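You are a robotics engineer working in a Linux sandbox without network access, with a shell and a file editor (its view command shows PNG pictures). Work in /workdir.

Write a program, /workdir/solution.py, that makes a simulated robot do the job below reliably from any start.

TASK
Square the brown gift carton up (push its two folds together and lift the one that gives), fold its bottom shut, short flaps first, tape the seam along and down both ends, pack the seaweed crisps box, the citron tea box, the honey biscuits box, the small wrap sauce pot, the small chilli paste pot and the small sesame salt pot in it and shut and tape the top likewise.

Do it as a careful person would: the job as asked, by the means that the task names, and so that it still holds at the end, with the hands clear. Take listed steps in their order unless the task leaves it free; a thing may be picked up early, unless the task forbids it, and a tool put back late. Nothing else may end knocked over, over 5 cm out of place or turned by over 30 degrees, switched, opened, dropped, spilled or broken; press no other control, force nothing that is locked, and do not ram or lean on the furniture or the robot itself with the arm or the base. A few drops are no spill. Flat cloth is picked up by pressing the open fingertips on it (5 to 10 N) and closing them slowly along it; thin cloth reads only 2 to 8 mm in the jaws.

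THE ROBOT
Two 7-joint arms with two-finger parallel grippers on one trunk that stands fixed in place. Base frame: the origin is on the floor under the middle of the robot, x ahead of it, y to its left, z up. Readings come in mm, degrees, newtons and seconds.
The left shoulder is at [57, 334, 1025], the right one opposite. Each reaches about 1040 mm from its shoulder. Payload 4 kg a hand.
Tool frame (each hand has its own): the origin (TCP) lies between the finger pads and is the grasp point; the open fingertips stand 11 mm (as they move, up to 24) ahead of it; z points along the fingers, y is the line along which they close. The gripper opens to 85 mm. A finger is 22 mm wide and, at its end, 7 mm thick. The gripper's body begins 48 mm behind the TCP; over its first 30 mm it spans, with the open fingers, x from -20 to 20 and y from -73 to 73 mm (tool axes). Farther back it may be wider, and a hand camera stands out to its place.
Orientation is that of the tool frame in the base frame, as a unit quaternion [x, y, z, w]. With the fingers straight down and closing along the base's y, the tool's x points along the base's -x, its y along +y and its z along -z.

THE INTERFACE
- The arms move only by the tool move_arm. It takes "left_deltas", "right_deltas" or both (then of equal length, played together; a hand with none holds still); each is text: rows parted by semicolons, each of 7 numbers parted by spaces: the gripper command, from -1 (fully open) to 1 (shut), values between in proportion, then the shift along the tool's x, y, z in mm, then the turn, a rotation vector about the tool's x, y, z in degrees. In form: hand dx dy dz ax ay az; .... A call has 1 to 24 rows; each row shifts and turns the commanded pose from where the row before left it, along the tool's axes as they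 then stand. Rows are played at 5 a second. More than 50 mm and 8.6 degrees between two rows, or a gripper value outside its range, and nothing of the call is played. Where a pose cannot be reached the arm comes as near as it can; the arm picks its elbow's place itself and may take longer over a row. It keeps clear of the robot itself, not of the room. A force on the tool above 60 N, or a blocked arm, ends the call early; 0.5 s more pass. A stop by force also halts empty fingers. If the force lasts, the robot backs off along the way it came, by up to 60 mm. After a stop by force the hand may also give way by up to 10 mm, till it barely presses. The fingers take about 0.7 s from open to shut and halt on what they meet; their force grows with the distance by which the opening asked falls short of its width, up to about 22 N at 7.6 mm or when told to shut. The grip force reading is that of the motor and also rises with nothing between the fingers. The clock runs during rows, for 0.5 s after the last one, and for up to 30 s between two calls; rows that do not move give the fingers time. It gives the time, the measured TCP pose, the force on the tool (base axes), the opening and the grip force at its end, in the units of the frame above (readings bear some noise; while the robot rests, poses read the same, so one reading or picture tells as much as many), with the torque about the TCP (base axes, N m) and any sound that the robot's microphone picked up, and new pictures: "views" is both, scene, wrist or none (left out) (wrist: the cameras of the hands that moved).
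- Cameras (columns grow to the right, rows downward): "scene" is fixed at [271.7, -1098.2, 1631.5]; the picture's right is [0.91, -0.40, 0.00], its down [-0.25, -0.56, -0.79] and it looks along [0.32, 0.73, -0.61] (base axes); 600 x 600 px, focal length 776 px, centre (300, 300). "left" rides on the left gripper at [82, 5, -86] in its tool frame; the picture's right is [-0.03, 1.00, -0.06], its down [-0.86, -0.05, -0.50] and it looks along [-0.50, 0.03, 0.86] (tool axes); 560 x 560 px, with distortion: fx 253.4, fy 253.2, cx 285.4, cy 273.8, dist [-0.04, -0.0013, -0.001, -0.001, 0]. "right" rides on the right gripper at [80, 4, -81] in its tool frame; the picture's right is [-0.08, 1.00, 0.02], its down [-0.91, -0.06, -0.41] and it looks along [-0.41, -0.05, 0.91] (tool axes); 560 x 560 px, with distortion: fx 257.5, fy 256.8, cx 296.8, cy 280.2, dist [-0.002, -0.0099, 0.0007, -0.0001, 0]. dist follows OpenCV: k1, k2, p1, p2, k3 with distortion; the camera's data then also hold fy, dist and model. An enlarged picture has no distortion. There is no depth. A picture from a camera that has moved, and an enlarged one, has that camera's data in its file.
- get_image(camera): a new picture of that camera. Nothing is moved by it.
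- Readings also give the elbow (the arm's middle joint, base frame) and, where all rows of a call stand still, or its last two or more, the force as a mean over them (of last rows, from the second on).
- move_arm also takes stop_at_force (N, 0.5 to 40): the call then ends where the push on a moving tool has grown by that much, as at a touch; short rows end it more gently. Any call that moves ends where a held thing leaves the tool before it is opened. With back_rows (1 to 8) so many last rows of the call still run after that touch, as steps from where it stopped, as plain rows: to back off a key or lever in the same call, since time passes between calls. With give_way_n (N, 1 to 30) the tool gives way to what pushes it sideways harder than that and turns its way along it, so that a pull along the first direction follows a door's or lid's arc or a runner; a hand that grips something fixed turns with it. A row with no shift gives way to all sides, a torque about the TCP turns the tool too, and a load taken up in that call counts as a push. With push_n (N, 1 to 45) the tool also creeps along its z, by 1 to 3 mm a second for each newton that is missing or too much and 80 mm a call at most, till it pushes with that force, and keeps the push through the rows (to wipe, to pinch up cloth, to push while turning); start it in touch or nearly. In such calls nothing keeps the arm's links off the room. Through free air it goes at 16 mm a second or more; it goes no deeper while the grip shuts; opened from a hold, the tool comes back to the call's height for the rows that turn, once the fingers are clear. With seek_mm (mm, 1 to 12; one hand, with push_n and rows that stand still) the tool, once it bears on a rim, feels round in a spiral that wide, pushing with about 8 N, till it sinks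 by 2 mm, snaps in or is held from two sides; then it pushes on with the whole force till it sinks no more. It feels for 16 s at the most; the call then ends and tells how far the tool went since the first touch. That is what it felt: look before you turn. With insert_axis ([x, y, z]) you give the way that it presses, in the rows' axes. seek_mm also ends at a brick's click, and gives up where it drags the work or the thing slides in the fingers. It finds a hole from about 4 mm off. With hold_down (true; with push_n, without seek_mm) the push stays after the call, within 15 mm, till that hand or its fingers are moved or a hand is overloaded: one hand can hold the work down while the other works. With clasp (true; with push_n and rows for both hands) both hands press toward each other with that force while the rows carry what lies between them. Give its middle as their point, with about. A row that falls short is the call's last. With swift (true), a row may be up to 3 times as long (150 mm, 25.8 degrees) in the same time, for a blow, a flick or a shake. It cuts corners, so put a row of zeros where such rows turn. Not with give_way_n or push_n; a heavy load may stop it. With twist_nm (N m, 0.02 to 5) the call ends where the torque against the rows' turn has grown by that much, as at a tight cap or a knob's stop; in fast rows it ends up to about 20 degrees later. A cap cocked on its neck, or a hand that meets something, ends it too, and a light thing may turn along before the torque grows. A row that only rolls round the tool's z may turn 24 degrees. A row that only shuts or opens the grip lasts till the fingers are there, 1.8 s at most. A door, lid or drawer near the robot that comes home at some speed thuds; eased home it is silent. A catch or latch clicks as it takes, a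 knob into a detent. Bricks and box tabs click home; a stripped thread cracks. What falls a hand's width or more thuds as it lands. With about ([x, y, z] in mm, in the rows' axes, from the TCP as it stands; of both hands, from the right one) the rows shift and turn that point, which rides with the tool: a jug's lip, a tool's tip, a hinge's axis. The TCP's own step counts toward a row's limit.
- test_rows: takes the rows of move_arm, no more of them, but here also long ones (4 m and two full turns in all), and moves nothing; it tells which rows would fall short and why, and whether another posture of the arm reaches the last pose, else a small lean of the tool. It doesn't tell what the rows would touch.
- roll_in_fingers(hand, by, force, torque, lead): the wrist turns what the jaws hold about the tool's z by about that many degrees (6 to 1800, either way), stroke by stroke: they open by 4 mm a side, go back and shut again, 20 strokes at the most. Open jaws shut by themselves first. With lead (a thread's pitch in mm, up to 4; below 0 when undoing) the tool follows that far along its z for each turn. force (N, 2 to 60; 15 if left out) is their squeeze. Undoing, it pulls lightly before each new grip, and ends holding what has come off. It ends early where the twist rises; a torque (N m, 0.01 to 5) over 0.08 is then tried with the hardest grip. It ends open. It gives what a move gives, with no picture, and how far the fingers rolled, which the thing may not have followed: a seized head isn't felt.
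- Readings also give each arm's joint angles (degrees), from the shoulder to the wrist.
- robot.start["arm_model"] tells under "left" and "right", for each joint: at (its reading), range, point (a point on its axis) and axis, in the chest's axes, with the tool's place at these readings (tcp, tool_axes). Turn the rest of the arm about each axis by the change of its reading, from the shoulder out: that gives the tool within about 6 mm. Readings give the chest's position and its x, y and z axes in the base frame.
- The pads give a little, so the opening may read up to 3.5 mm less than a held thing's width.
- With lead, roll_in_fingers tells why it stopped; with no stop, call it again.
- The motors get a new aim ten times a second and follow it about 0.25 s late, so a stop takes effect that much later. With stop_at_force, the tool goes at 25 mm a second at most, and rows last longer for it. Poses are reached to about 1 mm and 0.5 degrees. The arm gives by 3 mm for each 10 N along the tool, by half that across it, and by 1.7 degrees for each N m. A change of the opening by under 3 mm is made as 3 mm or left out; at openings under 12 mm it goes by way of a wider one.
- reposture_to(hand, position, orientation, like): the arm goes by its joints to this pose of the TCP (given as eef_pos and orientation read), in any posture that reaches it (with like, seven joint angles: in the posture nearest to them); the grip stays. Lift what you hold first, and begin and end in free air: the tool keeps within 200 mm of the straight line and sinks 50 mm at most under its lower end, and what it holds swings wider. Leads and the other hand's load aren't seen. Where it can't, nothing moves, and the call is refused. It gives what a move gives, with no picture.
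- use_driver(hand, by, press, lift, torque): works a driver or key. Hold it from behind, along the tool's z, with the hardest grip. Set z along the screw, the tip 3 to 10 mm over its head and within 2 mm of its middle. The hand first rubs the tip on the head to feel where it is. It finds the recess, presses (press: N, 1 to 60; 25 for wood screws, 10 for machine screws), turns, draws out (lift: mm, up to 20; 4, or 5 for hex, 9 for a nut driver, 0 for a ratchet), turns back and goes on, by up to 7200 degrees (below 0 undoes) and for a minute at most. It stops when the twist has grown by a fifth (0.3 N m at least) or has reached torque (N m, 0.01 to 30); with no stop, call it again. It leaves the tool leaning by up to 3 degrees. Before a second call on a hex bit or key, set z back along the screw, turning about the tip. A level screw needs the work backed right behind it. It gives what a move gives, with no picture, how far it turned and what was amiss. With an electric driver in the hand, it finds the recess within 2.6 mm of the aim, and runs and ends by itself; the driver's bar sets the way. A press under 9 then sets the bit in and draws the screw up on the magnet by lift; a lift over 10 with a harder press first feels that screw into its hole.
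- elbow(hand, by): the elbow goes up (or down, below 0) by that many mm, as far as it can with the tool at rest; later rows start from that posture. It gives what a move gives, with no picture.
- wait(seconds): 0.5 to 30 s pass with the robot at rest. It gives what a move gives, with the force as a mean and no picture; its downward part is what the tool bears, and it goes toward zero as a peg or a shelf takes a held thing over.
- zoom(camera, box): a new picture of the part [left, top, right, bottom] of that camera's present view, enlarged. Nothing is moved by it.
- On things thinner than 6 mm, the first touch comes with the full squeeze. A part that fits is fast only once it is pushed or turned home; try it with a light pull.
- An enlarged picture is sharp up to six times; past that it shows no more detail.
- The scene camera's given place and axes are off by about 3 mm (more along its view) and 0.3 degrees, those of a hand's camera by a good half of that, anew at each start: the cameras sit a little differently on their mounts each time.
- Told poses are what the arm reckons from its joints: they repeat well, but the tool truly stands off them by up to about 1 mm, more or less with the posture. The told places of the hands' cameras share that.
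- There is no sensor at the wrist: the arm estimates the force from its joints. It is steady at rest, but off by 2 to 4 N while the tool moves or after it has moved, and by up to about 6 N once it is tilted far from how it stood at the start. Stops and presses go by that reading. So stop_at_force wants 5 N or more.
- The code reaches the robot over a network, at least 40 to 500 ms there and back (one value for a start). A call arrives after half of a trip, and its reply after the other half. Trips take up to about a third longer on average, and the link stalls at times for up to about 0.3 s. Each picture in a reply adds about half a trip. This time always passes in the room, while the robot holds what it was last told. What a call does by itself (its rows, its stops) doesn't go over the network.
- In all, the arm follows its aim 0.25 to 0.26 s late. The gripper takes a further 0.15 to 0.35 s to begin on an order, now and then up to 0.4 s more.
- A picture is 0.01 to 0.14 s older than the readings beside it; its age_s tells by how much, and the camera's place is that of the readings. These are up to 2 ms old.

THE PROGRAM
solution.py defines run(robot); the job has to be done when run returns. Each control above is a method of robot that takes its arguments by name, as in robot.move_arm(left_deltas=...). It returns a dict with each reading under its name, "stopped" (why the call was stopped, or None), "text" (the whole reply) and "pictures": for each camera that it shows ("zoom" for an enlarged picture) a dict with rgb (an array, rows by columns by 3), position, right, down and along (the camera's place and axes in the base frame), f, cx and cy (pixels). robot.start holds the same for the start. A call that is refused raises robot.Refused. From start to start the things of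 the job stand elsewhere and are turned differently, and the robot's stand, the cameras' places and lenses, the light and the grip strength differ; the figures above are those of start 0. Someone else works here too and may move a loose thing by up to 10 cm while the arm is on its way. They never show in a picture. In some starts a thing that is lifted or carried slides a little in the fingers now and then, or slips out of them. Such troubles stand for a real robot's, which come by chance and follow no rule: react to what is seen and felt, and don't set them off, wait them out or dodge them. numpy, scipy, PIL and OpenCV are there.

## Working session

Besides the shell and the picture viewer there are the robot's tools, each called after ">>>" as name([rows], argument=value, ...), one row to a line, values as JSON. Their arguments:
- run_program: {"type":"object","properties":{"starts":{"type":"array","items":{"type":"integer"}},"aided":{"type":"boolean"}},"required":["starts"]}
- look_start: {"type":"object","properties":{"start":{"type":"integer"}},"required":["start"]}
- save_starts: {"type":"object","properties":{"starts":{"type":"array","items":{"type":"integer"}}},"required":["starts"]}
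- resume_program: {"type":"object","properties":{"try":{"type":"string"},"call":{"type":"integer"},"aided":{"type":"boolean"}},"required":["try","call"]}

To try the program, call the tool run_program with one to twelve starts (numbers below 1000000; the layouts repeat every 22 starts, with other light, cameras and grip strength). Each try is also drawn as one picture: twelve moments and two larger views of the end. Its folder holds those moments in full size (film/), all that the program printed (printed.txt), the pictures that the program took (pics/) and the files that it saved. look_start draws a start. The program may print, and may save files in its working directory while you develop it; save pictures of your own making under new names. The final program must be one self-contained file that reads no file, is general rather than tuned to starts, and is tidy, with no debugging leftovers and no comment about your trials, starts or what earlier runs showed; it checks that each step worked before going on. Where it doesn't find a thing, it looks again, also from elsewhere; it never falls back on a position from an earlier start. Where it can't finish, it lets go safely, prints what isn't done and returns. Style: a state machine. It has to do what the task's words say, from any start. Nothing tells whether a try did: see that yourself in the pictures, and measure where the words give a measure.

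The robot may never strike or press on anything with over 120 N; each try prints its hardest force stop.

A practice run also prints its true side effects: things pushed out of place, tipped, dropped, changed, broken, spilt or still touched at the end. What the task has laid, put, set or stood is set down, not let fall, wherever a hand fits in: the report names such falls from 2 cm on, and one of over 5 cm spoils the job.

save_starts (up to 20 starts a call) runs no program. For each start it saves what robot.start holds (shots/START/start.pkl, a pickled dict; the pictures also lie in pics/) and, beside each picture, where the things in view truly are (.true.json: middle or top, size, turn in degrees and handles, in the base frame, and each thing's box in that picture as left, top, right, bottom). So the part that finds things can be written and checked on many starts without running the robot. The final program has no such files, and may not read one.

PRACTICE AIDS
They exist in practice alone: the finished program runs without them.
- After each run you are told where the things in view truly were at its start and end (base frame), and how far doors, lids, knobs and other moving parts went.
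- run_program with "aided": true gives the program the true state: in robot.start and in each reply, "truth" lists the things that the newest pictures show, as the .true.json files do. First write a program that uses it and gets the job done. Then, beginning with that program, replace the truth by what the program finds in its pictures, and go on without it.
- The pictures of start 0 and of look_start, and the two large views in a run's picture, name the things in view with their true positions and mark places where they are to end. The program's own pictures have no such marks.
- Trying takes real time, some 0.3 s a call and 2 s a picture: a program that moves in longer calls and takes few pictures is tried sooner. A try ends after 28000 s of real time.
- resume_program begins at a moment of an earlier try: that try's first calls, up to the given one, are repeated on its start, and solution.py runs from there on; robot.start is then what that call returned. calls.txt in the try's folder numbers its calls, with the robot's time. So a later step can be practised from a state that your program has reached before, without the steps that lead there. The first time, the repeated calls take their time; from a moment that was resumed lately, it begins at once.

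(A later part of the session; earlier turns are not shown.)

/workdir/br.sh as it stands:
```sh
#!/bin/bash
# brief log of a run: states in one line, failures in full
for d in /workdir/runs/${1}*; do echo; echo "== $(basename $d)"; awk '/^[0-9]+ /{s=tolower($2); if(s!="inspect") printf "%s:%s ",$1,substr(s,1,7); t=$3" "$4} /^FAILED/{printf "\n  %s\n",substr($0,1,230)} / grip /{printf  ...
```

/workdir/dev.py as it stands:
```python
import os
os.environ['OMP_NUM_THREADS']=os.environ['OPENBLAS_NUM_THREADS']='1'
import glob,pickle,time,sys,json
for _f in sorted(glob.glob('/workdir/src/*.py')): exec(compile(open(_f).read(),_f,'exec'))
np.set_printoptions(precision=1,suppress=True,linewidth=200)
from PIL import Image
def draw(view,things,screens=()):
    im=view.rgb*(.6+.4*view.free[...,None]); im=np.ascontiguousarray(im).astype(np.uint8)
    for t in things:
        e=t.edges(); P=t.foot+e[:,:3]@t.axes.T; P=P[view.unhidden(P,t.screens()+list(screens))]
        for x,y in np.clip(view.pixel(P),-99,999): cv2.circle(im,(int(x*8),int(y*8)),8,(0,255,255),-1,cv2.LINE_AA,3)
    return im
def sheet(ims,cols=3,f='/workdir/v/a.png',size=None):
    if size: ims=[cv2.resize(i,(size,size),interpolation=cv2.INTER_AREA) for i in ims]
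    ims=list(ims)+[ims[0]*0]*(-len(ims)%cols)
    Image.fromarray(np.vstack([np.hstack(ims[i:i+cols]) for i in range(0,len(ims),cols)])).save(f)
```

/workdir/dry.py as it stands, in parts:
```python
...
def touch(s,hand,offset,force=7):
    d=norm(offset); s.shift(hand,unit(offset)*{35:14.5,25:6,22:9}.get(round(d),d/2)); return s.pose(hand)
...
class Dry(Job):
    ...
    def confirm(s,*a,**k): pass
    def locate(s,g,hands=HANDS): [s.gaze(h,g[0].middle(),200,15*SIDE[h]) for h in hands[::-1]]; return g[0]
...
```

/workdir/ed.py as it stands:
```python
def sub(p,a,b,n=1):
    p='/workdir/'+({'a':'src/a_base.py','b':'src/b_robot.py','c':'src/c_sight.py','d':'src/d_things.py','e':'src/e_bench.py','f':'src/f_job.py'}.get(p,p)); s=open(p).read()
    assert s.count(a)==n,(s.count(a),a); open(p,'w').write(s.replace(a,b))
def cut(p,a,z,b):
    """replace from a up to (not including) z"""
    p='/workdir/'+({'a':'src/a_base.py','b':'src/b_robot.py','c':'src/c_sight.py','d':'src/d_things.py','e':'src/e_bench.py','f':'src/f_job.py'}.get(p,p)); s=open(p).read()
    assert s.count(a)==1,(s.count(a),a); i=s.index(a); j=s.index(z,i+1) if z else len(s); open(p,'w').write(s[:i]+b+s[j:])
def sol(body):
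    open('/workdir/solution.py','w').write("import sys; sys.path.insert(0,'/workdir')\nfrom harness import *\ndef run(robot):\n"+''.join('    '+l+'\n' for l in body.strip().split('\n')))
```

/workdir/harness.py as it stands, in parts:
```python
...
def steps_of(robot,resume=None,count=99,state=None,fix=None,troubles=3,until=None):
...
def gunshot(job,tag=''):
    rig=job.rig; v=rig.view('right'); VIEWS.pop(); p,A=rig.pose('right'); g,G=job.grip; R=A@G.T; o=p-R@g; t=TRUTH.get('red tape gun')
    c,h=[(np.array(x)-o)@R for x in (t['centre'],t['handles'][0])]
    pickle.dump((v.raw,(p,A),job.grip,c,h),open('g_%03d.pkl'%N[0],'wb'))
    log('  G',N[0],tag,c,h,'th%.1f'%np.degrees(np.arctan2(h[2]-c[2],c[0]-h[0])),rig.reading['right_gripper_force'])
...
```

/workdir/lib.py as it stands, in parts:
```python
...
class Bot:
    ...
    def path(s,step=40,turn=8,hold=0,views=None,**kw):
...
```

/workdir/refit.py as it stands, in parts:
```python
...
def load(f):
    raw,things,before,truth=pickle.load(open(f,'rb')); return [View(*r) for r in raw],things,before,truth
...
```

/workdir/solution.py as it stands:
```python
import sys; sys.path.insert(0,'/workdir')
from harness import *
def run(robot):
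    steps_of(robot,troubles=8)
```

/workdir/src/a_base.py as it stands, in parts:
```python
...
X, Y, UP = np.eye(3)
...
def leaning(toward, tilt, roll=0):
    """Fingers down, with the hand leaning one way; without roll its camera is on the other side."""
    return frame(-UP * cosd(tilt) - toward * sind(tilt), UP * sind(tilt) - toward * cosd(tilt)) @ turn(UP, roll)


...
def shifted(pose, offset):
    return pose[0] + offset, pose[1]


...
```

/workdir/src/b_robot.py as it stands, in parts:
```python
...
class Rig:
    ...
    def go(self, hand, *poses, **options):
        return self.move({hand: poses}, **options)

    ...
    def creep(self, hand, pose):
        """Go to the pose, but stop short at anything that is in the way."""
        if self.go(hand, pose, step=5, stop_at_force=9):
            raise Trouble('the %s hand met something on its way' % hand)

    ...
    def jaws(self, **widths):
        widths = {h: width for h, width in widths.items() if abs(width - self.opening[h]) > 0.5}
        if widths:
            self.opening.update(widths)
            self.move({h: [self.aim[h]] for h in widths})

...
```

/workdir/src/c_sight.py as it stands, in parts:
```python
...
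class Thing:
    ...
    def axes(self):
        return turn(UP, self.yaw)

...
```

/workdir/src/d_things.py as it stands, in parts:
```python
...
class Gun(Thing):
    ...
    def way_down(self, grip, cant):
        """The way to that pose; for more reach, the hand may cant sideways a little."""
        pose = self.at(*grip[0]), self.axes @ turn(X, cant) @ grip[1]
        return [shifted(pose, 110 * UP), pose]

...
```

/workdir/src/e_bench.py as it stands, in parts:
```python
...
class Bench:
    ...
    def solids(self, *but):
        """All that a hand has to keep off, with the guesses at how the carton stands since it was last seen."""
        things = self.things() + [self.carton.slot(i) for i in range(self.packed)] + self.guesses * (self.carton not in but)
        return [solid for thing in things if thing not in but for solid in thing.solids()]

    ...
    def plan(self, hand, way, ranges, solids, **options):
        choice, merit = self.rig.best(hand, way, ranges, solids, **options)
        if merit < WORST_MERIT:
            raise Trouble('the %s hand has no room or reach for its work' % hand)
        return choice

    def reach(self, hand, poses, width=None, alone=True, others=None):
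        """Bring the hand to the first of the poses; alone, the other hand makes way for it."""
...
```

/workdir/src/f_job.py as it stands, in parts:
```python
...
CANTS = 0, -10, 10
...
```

```bash
cd /workdir; ./br.sh 054 | cut -c1-400
```

```text
== 054_start25
0:survey 11:make_ro 22:make_ro 22:open_up 50:square_ 76:roll_ov 96:fold_sh 107:fold_lo 131:take_gu 138:tape (3.7) 
  FAILED 158 Trouble('the right hand finds nothing to press on') tape:429 roll:420 bear:217
158:!tape 175:press_f 180:take_gu 186:tape (17.1) 
  FAILED 189 Trouble('the tape gun has turned too far in the fingers') tape:413 sg:108 seen_grip:92
189:!tape 208:press_f 213:take_gu 219:tape (12.6) 
  FAILED 222 Trouble('the tape gun has turned too far in the fingers') tape:413 sg:108 seen_grip:92
222:!tape 241:press_f 246:take_gu 252:tape (15.2) 
  FAILED 255 Trouble('the tape gun has turned too far in the fingers') tape:413 sg:108 seen_grip:92
255:!tape 255:!tape t=663 real=883

== 054_start33
0:survey 12:make_ro 12:open_up 38:square_ 65:roll_ov 85:fold_sh 96:fold_lo 120:take_gu 127:tape (27.0) 
  FAILED 130 Trouble('the tape gun has turned too far in the fingers') tape:413 sg:108 seen_grip:92
130:!tape 148:press_f 156:take_gu 162:tape (24.3) 
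  FAILED 165 Trouble('the tape gun has turned too far in the fingers') tape:413 sg:108 seen_grip:92
165:!tape 186:press_f 193:take_gu 199:tape (23.6) 
  FAILED 202 Trouble('the tape gun has turned too far in the fingers') tape:413 sg:108 seen_grip:92
202:!tape 224:press_f 232:take_gu 238:tape (18.5) 
  FAILED 241 Trouble('the tape gun has turned too far in the fingers') tape:413 sg:108 seen_grip:92
241:!tape 241:!tape t=714 real=913

== 054_start37
0:survey 11:make_ro 23:make_ro 35:make_ro 35:open_up 62:square_ 84:roll_ov 105:fold_sh 116:fold_lo 141:take_gu 148:tape (-0.1) 188:stow_gu 203:check_t 207:roll_ov 227:roll_ov 250:count_g 252:pack 269:pack 283:pack 
  FAILED 289 Trouble('the right hand met something on its way') pack:552 pick_up:570 creep:207
289:!pack 297:count_g 301:pack 319:pack 335:pack 354:pack 376:pack 399:fold_sh 411:fold_lo 437:take_gu 443:tape (-0.3) 483:stow_gu 496:check_t 500:finish 503:end t=1277 real=1716

== 054_start39
0:survey 11:make_ro 11:open_up 39:square_ 70:roll_ov 90:fold_sh 100:fold_lo 124:take_gu 131:tape (19.5) 
  FAILED 134 Trouble('the tape gun has turned too far in the fingers') tape:413 sg:108 seen_grip:92
134:!tape 153:press_f 161:take_gu 169:tape (20.4) 
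  FAILED 172 Trouble('the tape gun has turned too far in the fingers') tape:413 sg:108 seen_grip:92
172:!tape 192:press_f 200:take_gu 208:tape (20.6) 
  FAILED 212 Trouble('the tape gun has turned too far in the fingers') tape:413 sg:108 seen_grip:92
212:!tape 232:press_f 239:take_gu 246:tape (20.2) 
  FAILED 250 Trouble('the tape gun has turned too far in the fingers') tape:413 sg:108 seen_grip:92
250:!tape 250:!tape t=632 real=833

== 054_start42
0:survey 11:make_ro 23:make_ro 23:open_up 51:square_ 77:roll_ov 98:fold_sh 109:fold_lo 133:take_gu 139:tape (0.1) 180:stow_gu 193:check_t 197:roll_ov 217:roll_ov 238:count_g 240:pack 253:pack 273:pack 289:pack 306:pack 325:pack 343:pack 368:fold_sh 378:fold_lo 402:take_gu 408:tape (0.3) 
  FAILED 433 Trouble('the right hand finds nothing to press on') tape:434 bear:217
433:!tape 454:check_t 458:press_f 462:take_gu 470:tape (-0.0) 510:stow_gu 
  FAILED 535 Trouble('the carton is not to be found') inspect:62 g:51 locate:114
535:!inspec 540:check_t 544:finish 547:end t=1374 real=1913

== 054_start43
0:survey 11:make_ro 22:make_ro 33:make_ro 33:open_up 61:square_ 86:roll_ov 108:fold_sh 119:fold_lo 145:take_gu 152:tape (19.3) 
  FAILED 156 Trouble('the tape gun has turned too far in the fingers') tape:413 sg:108 seen_grip:92
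156:!tape 175:press_f 182:take_gu 189:tape (21.2) 
  FAILED 192 Trouble('the tape gun has turned too far in the fingers') tape:413 sg:108 seen_grip:92
192:!tape 212:press_f 219:take_gu 226:tape (19.3) 
  FAILED 229 Trouble('the tape gun has turned too far in the fingers') tape:413 sg:108 seen_grip:92
229:!tape 248:press_f 255:take_gu 263:tape (19.1) 
  FAILED 266 Trouble('the tape gun has turned too far in the fingers') tape:413 sg:108 seen_grip:92
266:!tape 266:!tape t=657 real=872

== 054_start45
0:survey 11:make_ro 11:draw_gu 25:make_ro 39:make_ro 39:open_up 70:square_ 95:roll_ov 115:fold_sh 125:fold_lo 148:take_gu 155:tape (-0.7) 197:stow_gu 
  FAILED 226 Trouble('the carton is not to be found') inspect:62 g:51 locate:114
226:!inspec 
  FAILED 247 Trouble('the carton is not to be found') inspect:62 g:51 locate:114
247:!inspec 
  FAILED 268 Trouble('the carton is not to be found') inspect:62 g:51 locate:114
268:!inspec 
  FAILED 288 Trouble('the carton is not to be found') inspect:62 g:51 locate:114
288:!inspec 
  FAILED 308 Trouble('the carton is not to be found') inspect:62 g:51 locate:114
308:!inspec 308:!inspec t=794 real=982

== 054_start60
0:survey 11:make_ro 22:make_ro 34:make_ro 47:make_ro 59:make_ro 71:make_ro 83:make_ro 95:make_ro 95:make_ro t=204 real=232
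```

```bash
cd /workdir && grep -h ' G ' runs/043*/log.txt runs/044*/log.txt | awk '{printf "%s %s/%s; ",$3,$(NF-1),$NF}' | cut -c1-1500; echo; for s in 25 33 39 43 37 42 45; do echo -n "$s: "; grep -h 'take_gun' runs/054_start$s/moves.txt | sed -E 's/.* (w[0-9.]+\/[0-9.]+).*/\1/' | tr '\n' ' '; grep -h ' grip ' runs/054_start$s/log.txt | head -2| cut -c8-100 | tr '\n' ' '; echo; done; cat > t1.py <<'EOF'
from harness import *
for f in sorted(glob.glob('runs/0[45][4789]*/g_*.pkl')):
    if '044' in f: continue
    _,pose,grip,c,h=pickle.load(open(f,'rb'))
    if c is not None: print(f[5:8],f[14:16],'b%.0f th%.0f;'%(np.degrees(np.arcsin(grip[1][0,2])),np.degrees(np.arctan2(h[2]-c[2],c[0]-h[0]))),end=' ')
EOF
./py t1.py
```

```text
lifted -565.0,/872.0]]}; reached 1.1/23.4]; pressed 4.9/23.5]; 

25: w21.8/28.1 w21.8/28.1 w21.8/28.1 w21.8/27.5 grip [2.5 -0.8 2.3 0. 4. 0.4] s=0.62 true [2.2 2.9 27.4] 3.7 grip [-3. 0.6 -3.2 0. 2.2 -1.] s=0.16 true [4.5 2.5 19.7] 17.1 
33: w21.8/31.2 w21.8/31.4 w21.8/30.6 w21.8/30.7 grip [-0.9 0.2 0.6 0. 0.4 -0.5] s=0.07 true [3.8 0.8 12.7] 27.0 grip [-0.7 3.9 1.7 0. -0.3 2.2] s=0.03 true [2.6 -0.4 13.] 24.3 
39: w22.1/22.0 w22.1/21.0 w22.1/22.2 w22.1/22.0 grip [-3. -0.6 0.1 0. 4.6 -1.2] s=0.13 true [4.9 1. 17.6] 19.5 grip [1.6 0.1 -2.5 0. -0.2 -0.] s=0.12 true [3.9 0.5 16.8] 20.4 
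43: w22.0/27.1 w22.0/26.5 w22.0/27.0 w22.0/27.1 grip [-0.7 1. 1.3 0. -0.1 -1.3] s=0.18 true [3.2 1. 18.9] 19.3 grip [0.2 1.3 -0.8 0. 1.2 -0.6] s=0.17 true [2.9 0.6 15.9] 21.2 
37: w22.1/42.8 w22.1/42.8 grip [-0.1 1.2 0.1 0. 0.3 -0.1] s=0.78 true [1.1 -0.2 29.1] -0.1 grip [1.8 1.5 0. 0. 0.7 -0.1] s=0.75 true [2.1 0.1 29.5] -0.3 
42: w22.1/38.7 w22.1/38.7 w22.1/39.0 grip [4.9 2.1 -2. 0. 0.2 0.] s=0.67 true [0.9 0.3 29.2] 0.1 grip [2.8 1.4 -1.6 0. -0.4 -0.3] s=0.71 true [1.9 0.9 28.5] 0.3 
45: w22.1/39.5 grip [5. -0.7 -0.1 0. 0.3 0.3] s=0.63 true [4.4 1. 30.9] -0.7 
048 41 b25 th6; 049 29 b27 th-0; 049 32 b22 th-0; 049 35 b22 th-1; 054 25 b22 th4; 054 25 b22 th17; 054 25 b22 th13; 054 25 b22 th15; 054 33 b17 th27; 054 33 b17 th24; 054 33 b17 th24; 054 33 b17 th18; 054 37 b22 th-0; 054 37 b22 th-0; 054 39 b27 th19; 054 39 b27 th20; 054 39 b27 th21; 054 39 b27 th20; 054 42 b22 th0; 054 42 b22 th0; 054 42 b17 th-0; 054 43 b27 th19; 054 43 b27 th21; 054 43 b27 th19; 054 43 b27 th19; 054 45 b27 th-1; 
```

```bash
cd /workdir && cat > drystubs.py <<'EOF'
_g=Gun.grip
Gun.grip=staticmethod(lambda t:_g(45))
EOF
tail -5 dry.py; timeout 560 ./py dry.py "" stow_gun 2>&1 | sed 's/tape: armgap 1[3-5]\[0, 77, 4..\]//' | cut -c1-260; rm drystubs.py; cat > t1.py <<'EOF'
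from harness import *
fs=['runs/054_start37/g_15*','runs/054_start25/g_22*','runs/054_start33/g_130*','runs/054_start39/g_134*']
sheet([pickle.load(open(glob.glob(f)[0],'rb'))[0][0]['rgb'] for f in fs],4,'v/a.jpg',330)
EOF
./py t1.py
```

```text
STOP=None
if __name__=='__main__':
    from multiprocessing import Pool
    if sys.argv[1:] and not sys.argv[-1].isdigit(): STOP=sys.argv.pop()
    Pool(2).map(go,[int(a) for a in sys.argv[1:]] or range(22),1)
Traceback (most recent call last):
  File "/workdir/dry.py", line 74, in <module>
    Pool(2).map(go,[int(a) for a in sys.argv[1:]] or range(22),1)
                    ~~~^^^
ValueError: invalid literal for int() with base 10: ''
```

View /workdir/v/a.jpg

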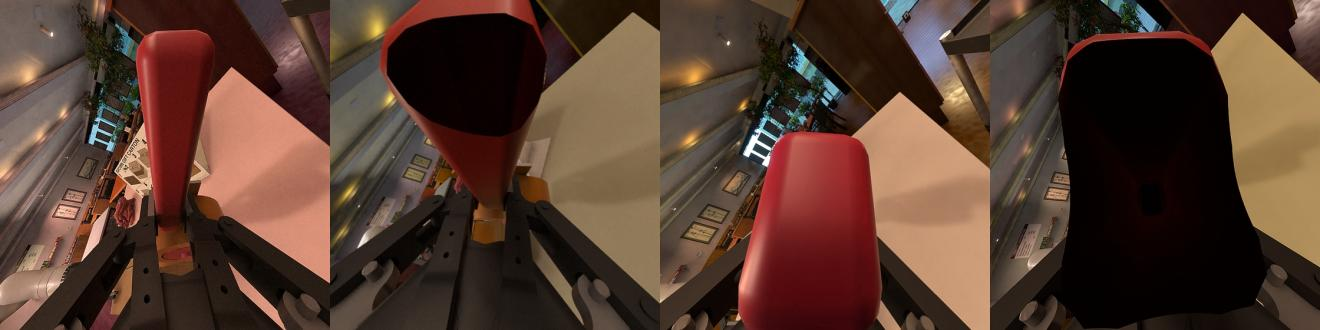

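```bash
cd /workdir && cat > /tmp/e.py <<'EOF'
import sys; sys.path.insert(0,'/workdir')
from ed import *
sol('''
job=steps_of(robot,count=1); rig=job.rig
for x,z,tilt in ((-42,36,22),(-38,36,22),(-31,36,22),(-31,33,22),(-42,33,22),(-42,41,22),(-31,41,22),(-29,33,14),(-33,33,29),(-31,33,22)):
    job.gun=job.locate([job.gun],('right',))
    grip=np.array([-43,-16.5,z]),leaning(-X,tilt,180); g2=np.array([x,-16.5,z]),grip[1]; job.grip=g2
    try:
        cant=job.plan('right',job.gun.way_down,((g2,),CANTS),[job.table.solids()[1]],width=50,fussy=6)[1]
        job.reach('right',job.gun.way_down(grip,cant),50); job.confirm(job.gun,'right')
        rig.creep('right',job.gun.way_down(grip,cant)[1]); rig.jaws(right=27)
        above,down=job.gun.way_down(g2,cant)
        rig.go('right',down,step=3); rig.jaws(right=0); gunshot(job,'%d,%d,%d'%(x,z,tilt))
        rig.go('right',above,step=10); gunshot(job,'up')
        rig.go('right',shifted(above,60*UP),above,shifted(above,60*UP),above,step=30,rest=15); gunshot(job,'shaken')
        rig.go('right',shifted(down,6*UP),step=6); rig.touch('right',-25*UP); rig.jaws(right=50); rig.go('right',shifted(rig.aim['right'],-6*job.gun.axes[:,0]),job.gun.way_down(grip,cant)[0])
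    except Trouble as e: log(e)
''')
EOF
python3 /tmp/e.py
```

```text
(no output)
```

>>> run_program(starts=[33,43], aided=true)

```text
start 33: the program ran to its end; ended at 428 s after 164 calls; force stops 0; side effects: none; picture: runs/055_start33/film.png
truly, at the start (base frame, mm): brown gift carton middle [685.0, -283.0, 745.0], turned -112.0 degrees; seaweed crisps box middle [799.0, 54.0, 765.0], turned 89.0 degrees; brown gift carton inside top [649.0, -269.0, 827.0], turned -112.0 degrees; citron tea box middle [715.0, 46.0, 765.0], turned -54.0 degrees; honey biscuits box middle [622.0, 28.0, 765.0], turned 100.0 degrees; small wrap sauce pot middle [713.0, -57.0, 765.0], turned -65.0 degrees; small chilli paste pot middle [641.0, -47.0, 765.0], turned 47.0 degrees; small sesame salt pot middle [797.0, -29.0, 765.0], turned -39.0 degrees; brown gift carton back bottom flap middle [546.0, -400.0, 755.0], turned to 0.0 degrees (shut 90.0, open 0.0); brown gift carton front bottom flap middle [605.0, -251.0, 745.0], turned to 0.0 degrees (shut 90.0, open 0.0); brown gift carton left bottom flap middle [618.0, -230.0, 752.0], turned to 0.0 degrees (shut 90.0, open 0.0); brown gift carton back wall middle [626.0, -432.0, 755.0], turned to 178.0 degrees (shut 90.0, open 0.0); brown gift carton left wall middle [695.0, -260.0, 752.0], turned to 2.0 degrees (shut 90.0, open 0.0); goods tray middle [718.0, 3.0, 749.0], turned -85.0 degrees; brown gift carton back top flap middle [706.0, -464.0, 755.0], turned to 0.0 degrees (shut 90.0, open 0.0); brown gift carton left top flap middle [771.0, -291.0, 752.0], turned to 0.0 degrees (shut 90.0, open 0.0)
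truly, at the end (base frame, mm): brown gift carton middle [685.0, -283.0, 745.0], turned -112.0 degrees; seaweed crisps box middle [799.0, 54.0, 765.0], turned 89.0 degrees; brown gift carton inside top [649.0, -269.0, 827.0], turned -112.0 degrees; citron tea box middle [715.0, 46.0, 765.0], turned -54.0 degrees; honey biscuits box middle [622.0, 28.0, 765.0], turned 100.0 degrees; small wrap sauce pot middle [713.0, -57.0, 765.0], turned -65.0 degrees; small chilli paste pot middle [641.0, -47.0, 765.0], turned 47.0 degrees; small sesame salt pot middle [797.0, -29.0, 765.0], turned -39.0 degrees; red tape gun middle [721.0, -689.0, 772.0], turned -28.0 degrees; brown gift carton right top flap middle [693.0, -486.0, 748.0], turned to -0.0 degrees (shut 90.0, open 0.0); brown gift carton back top flap middle [706.0, -464.0, 755.0], turned to 0.0 degrees (shut 90.0, open 0.0); brown gift carton right wall middle [617.0, -455.0, 748.0], turned to 2.0 degrees (shut 90.0, open 0.0); brown gift carton back wall middle [626.0, -432.0, 755.0], turned to 178.0 degrees (shut 90.0, open 0.0); goods tray middle [718.0, 3.0, 749.0], turned -85.0 degrees; brown gift carton back bottom flap middle [546.0, -400.0, 755.0], turned to 0.0 degrees (shut 90.0, open 0.0); brown gift carton front top flap middle [766.0, -315.0, 745.0], turned to 0.0 degrees (shut 90.0, open 0.0)
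truly, parts that move: brown gift carton back bottom flap turns from 90 (shut) to 0 (open) degrees: 0 at the start, 0 to 0 on the way, 0 at the end; brown gift carton front bottom flap turns from 90 (shut) to 0 (open) degrees: 0 at the start, 0 to 0 on the way, 0 at the end; brown gift carton left bottom flap turns from 90 (shut) to 0 (open) degrees: 0 at the start, 0 to 0 on the way, 0 at the end; brown gift carton back wall turns from 90 (shut) to 0 (open) degrees: 178 at the start, 178 to 178 on the way, 178 at the end; brown gift carton left wall turns from 90 (shut) to 0 (open) degrees: 2 at the start, 2 to 2 on the way, 2 at the end; brown gift carton back top flap turns from 90 (shut) to 0 (open) degrees: 0 at the start, 0 to 0 on the way, 0 at the end; brown gift carton left top flap turns from 90 (shut) to 0 (open) degrees: 0 at the start, 0 to 0 on the way, 0 at the end; brown gift carton front top flap turns from 90 (shut) to 0 (open) degrees: 0 at the start, 0 to 0 on the way, 0 at the end

start 43: the program ran to its end; ended at 446 s after 207 calls; force stops 0; side effects: none; picture: runs/055_start43/film.png
truly, at the start (base frame, mm): brown gift carton middle [655.0, -278.0, 751.0], turned -70.0 degrees; seaweed crisps box middle [630.0, 51.0, 771.0], turned -85.0 degrees; brown gift carton inside top [618.0, -291.0, 833.0], turned -70.0 degrees; citron tea box middle [786.0, -12.0, 771.0], turned 61.0 degrees; honey biscuits box middle [711.0, 24.0, 771.0], turned 7.0 degrees; small wrap sauce pot middle [612.0, -28.0, 771.0], turned -38.0 degrees; small chilli paste pot middle [740.0, -89.0, 771.0], turned -52.0 degrees; small sesame salt pot middle [676.0, -49.0, 771.0], turned 14.0 degrees; brown gift carton left bottom flap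 middle [569.0, -283.0, 758.0], turned to 0.0 degrees (shut 90.0, open 0.0); brown gift carton front bottom flap middle [574.0, -308.0, 751.0], turned to 0.0 degrees (shut 90.0, open 0.0); brown gift carton left wall middle [646.0, -254.0, 758.0], turned to 2.0 degrees (shut 90.0, open 0.0); goods tray middle [698.0, -17.0, 755.0], turned -108.0 degrees; brown gift carton back bottom flap middle [629.0, -458.0, 761.0], turned to 0.0 degrees (shut 90.0, open 0.0); brown gift carton left top flap middle [724.0, -226.0, 758.0], turned to 0.0 degrees (shut 90.0, open 0.0); brown gift carton back wall middle [710.0, -428.0, 761.0], turned to 178.0 degrees (shut 90.0, open 0.0); brown gift carton front top flap middle [736.0, -248.0, 751.0], turned to 0.0 degrees (shut 90.0, open 0.0)
truly, at the end (base frame, mm): brown gift carton middle [655.0, -278.0, 751.0], turned -70.0 degrees; seaweed crisps box middle [630.0, 51.0, 771.0], turned -85.0 degrees; brown gift carton inside top [618.0, -291.0, 833.0], turned -70.0 degrees; citron tea box middle [786.0, -12.0, 771.0], turned 61.0 degrees; honey biscuits box middle [711.0, 24.0, 771.0], turned 7.0 degrees; small wrap sauce pot middle [612.0, -28.0, 771.0], turned -38.0 degrees; small chilli paste pot middle [740.0, -89.0, 771.0], turned -52.0 degrees; small sesame salt pot middle [676.0, -49.0, 771.0], turned 14.0 degrees; red tape gun middle [720.0, -687.0, 778.0], turned -23.0 degrees; brown gift carton right bottom flap middle [642.0, -480.0, 754.0], turned to -0.0 degrees (shut 90.0, open 0.0); brown gift carton back bottom flap middle [629.0, -458.0, 761.0], turned to 0.0 degrees (shut 90.0, open 0.0); brown gift carton right wall middle [719.0, -451.0, 754.0], turned to 2.0 degrees (shut 90.0, open 0.0); brown gift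 carton back wall middle [710.0, -428.0, 761.0], turned to 178.0 degrees (shut 90.0, open 0.0); goods tray middle [698.0, -17.0, 755.0], turned -108.0 degrees; brown gift carton right top flap middle [796.0, -423.0, 754.0], turned to -0.0 degrees (shut 90.0, open 0.0); brown gift carton back top flap middle [791.0, -398.0, 761.0], turned to 0.0 degrees (shut 90.0, open 0.0)
truly, parts that move: brown gift carton left bottom flap turns from 90 (shut) to 0 (open) degrees: 0 at the start, 0 to 0 on the way, 0 at the end; brown gift carton front bottom flap turns from 90 (shut) to 0 (open) degrees: 0 at the start, 0 to 0 on the way, 0 at the end; brown gift carton left wall turns from 90 (shut) to 0 (open) degrees: 2 at the start, 2 to 2 on the way, 2 at the end; brown gift carton back bottom flap turns from 90 (shut) to 0 (open) degrees: 0 at the start, 0 to 0 on the way, 0 at the end; brown gift carton left top flap turns from 90 (shut) to 0 (open) degrees: 0 at the start, 0 to 0 on the way, 0 at the end; brown gift carton back wall turns from 90 (shut) to 0 (open) degrees: 178 at the start, 178 to 178 on the way, 178 at the end; brown gift carton front top flap turns from 90 (shut) to 0 (open) degrees: 0 at the start, 0 to 0 on the way, 0 at the end; brown gift carton back top flap turns from 90 (shut) to 0 (open) degrees: 0 at the start, 0 to 0 on the way, 0 at the end
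```

```bash
cd /workdir && for d in runs/055*; do echo $d; grep -v 'confirm\|locate\|survey\|^[0-9]\|REFUSED' $d/log.txt | sed -E 's/^ *G [0-9]+ //; s/\] \[[^]]*\]/]/; s/ [0-9.]+$//' | tr '\n' ' ' | sed 's/ -\([0-9]*,\)/\n-\1/g'; echo; done
```

```text
runs/055_start33
-42,36,22 [-5.4 2. 34.1] th0.1 up [-5.4 1.6 33.7] th0.3 shaken [-5.2 1.3 34.1] th0.5
-38,36,22 [-2.6 1.4 34.3] th0.0 up [-2. 1.7 34.4] th-0.1 shaken [-2. 1.7 35.1] th-0.1
-31,36,22 [4.2 2.4 34.2] th-0.2 up [4.6 1.7 35.3] th-0.7 shaken [4.9 1. 34.3] th-0.1
-31,33,22 [6.7 1.5 31.1] th0.3 up [6.4 1.5 31.5] th0.1 shaken [6.3 1.1 31.3] th0.1
-42,33,22 [-5. 1.6 30.9] th0.3 up [-4.7 2. 31.2] th0.3 shaken [-4.8 0.8 31.1] th0.6 the right hand met something on its way the right hand met something on its way
-29,33,14 [9.9 0.9 33.1] th-0.1 up [10.2 1. 32.6] th0.1 shaken [10.2 1.4 33.] th0.1 the tape gun is not where it was
-31,33,22 [6.1 1.7 31.2] th-0.0 up [6.5 1.8 31.4] th-0.2 shaken [6.2 1.4 31.2] th0.0 
runs/055_start43
-42,36,22 [-4.5 0.3 33.3] th-0.1 up [-3.4 1.1 31.2] th3.4 shaken [-2.3 0.7 29.9] th6.9
-38,36,22 [-3.3 0.6 33.6] th-0.1 up [-1.7 1.2 31.8] th4.1 shaken [-1. 0.8 30.8] th6.6
-31,36,22 [3.5 0.9 33.3] th0.2 up [6.1 0.9 29.1] th8.6 shaken [5.8 0.4 29.3] th9.2
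-31,33,22 [9.1 1. 32.5] th-0.2 up [9.3 0.7 32.9] th-0.2 shaken [9.9 1.2 33.3] th-0.2
-42,33,22 [-4. 0.8 31.6] th-0.2 up [-4.5 1.2 32.1] th-0.2 shaken [-3.5 0.7 31.5] th0.1
-42,41,22 [-5.2 0.7 32.7] th-0.3 up [-4.1 0.8 28.2] th6.5 shaken [-2.6 0.8 23.1] th15.4
-31,41,22 [3.2 0.6 33.6] th-0.0 up [6.9 0.9 21.7] th19.9 shaken [6.7 0.9 18.1] th25.7
-29,33,14 [9. 1. 33.] th-0.1 up [9.5 1.4 33.3] th-0.3 shaken [8.6 0.9 32.4] th0.7 the right hand met something on its way
-31,33,22 [3.4 1. 31.2] th-0.0 up [3.3 1. 31.8] th-0.0 shaken [3.8 0.4 31.5] th-0.0 
```

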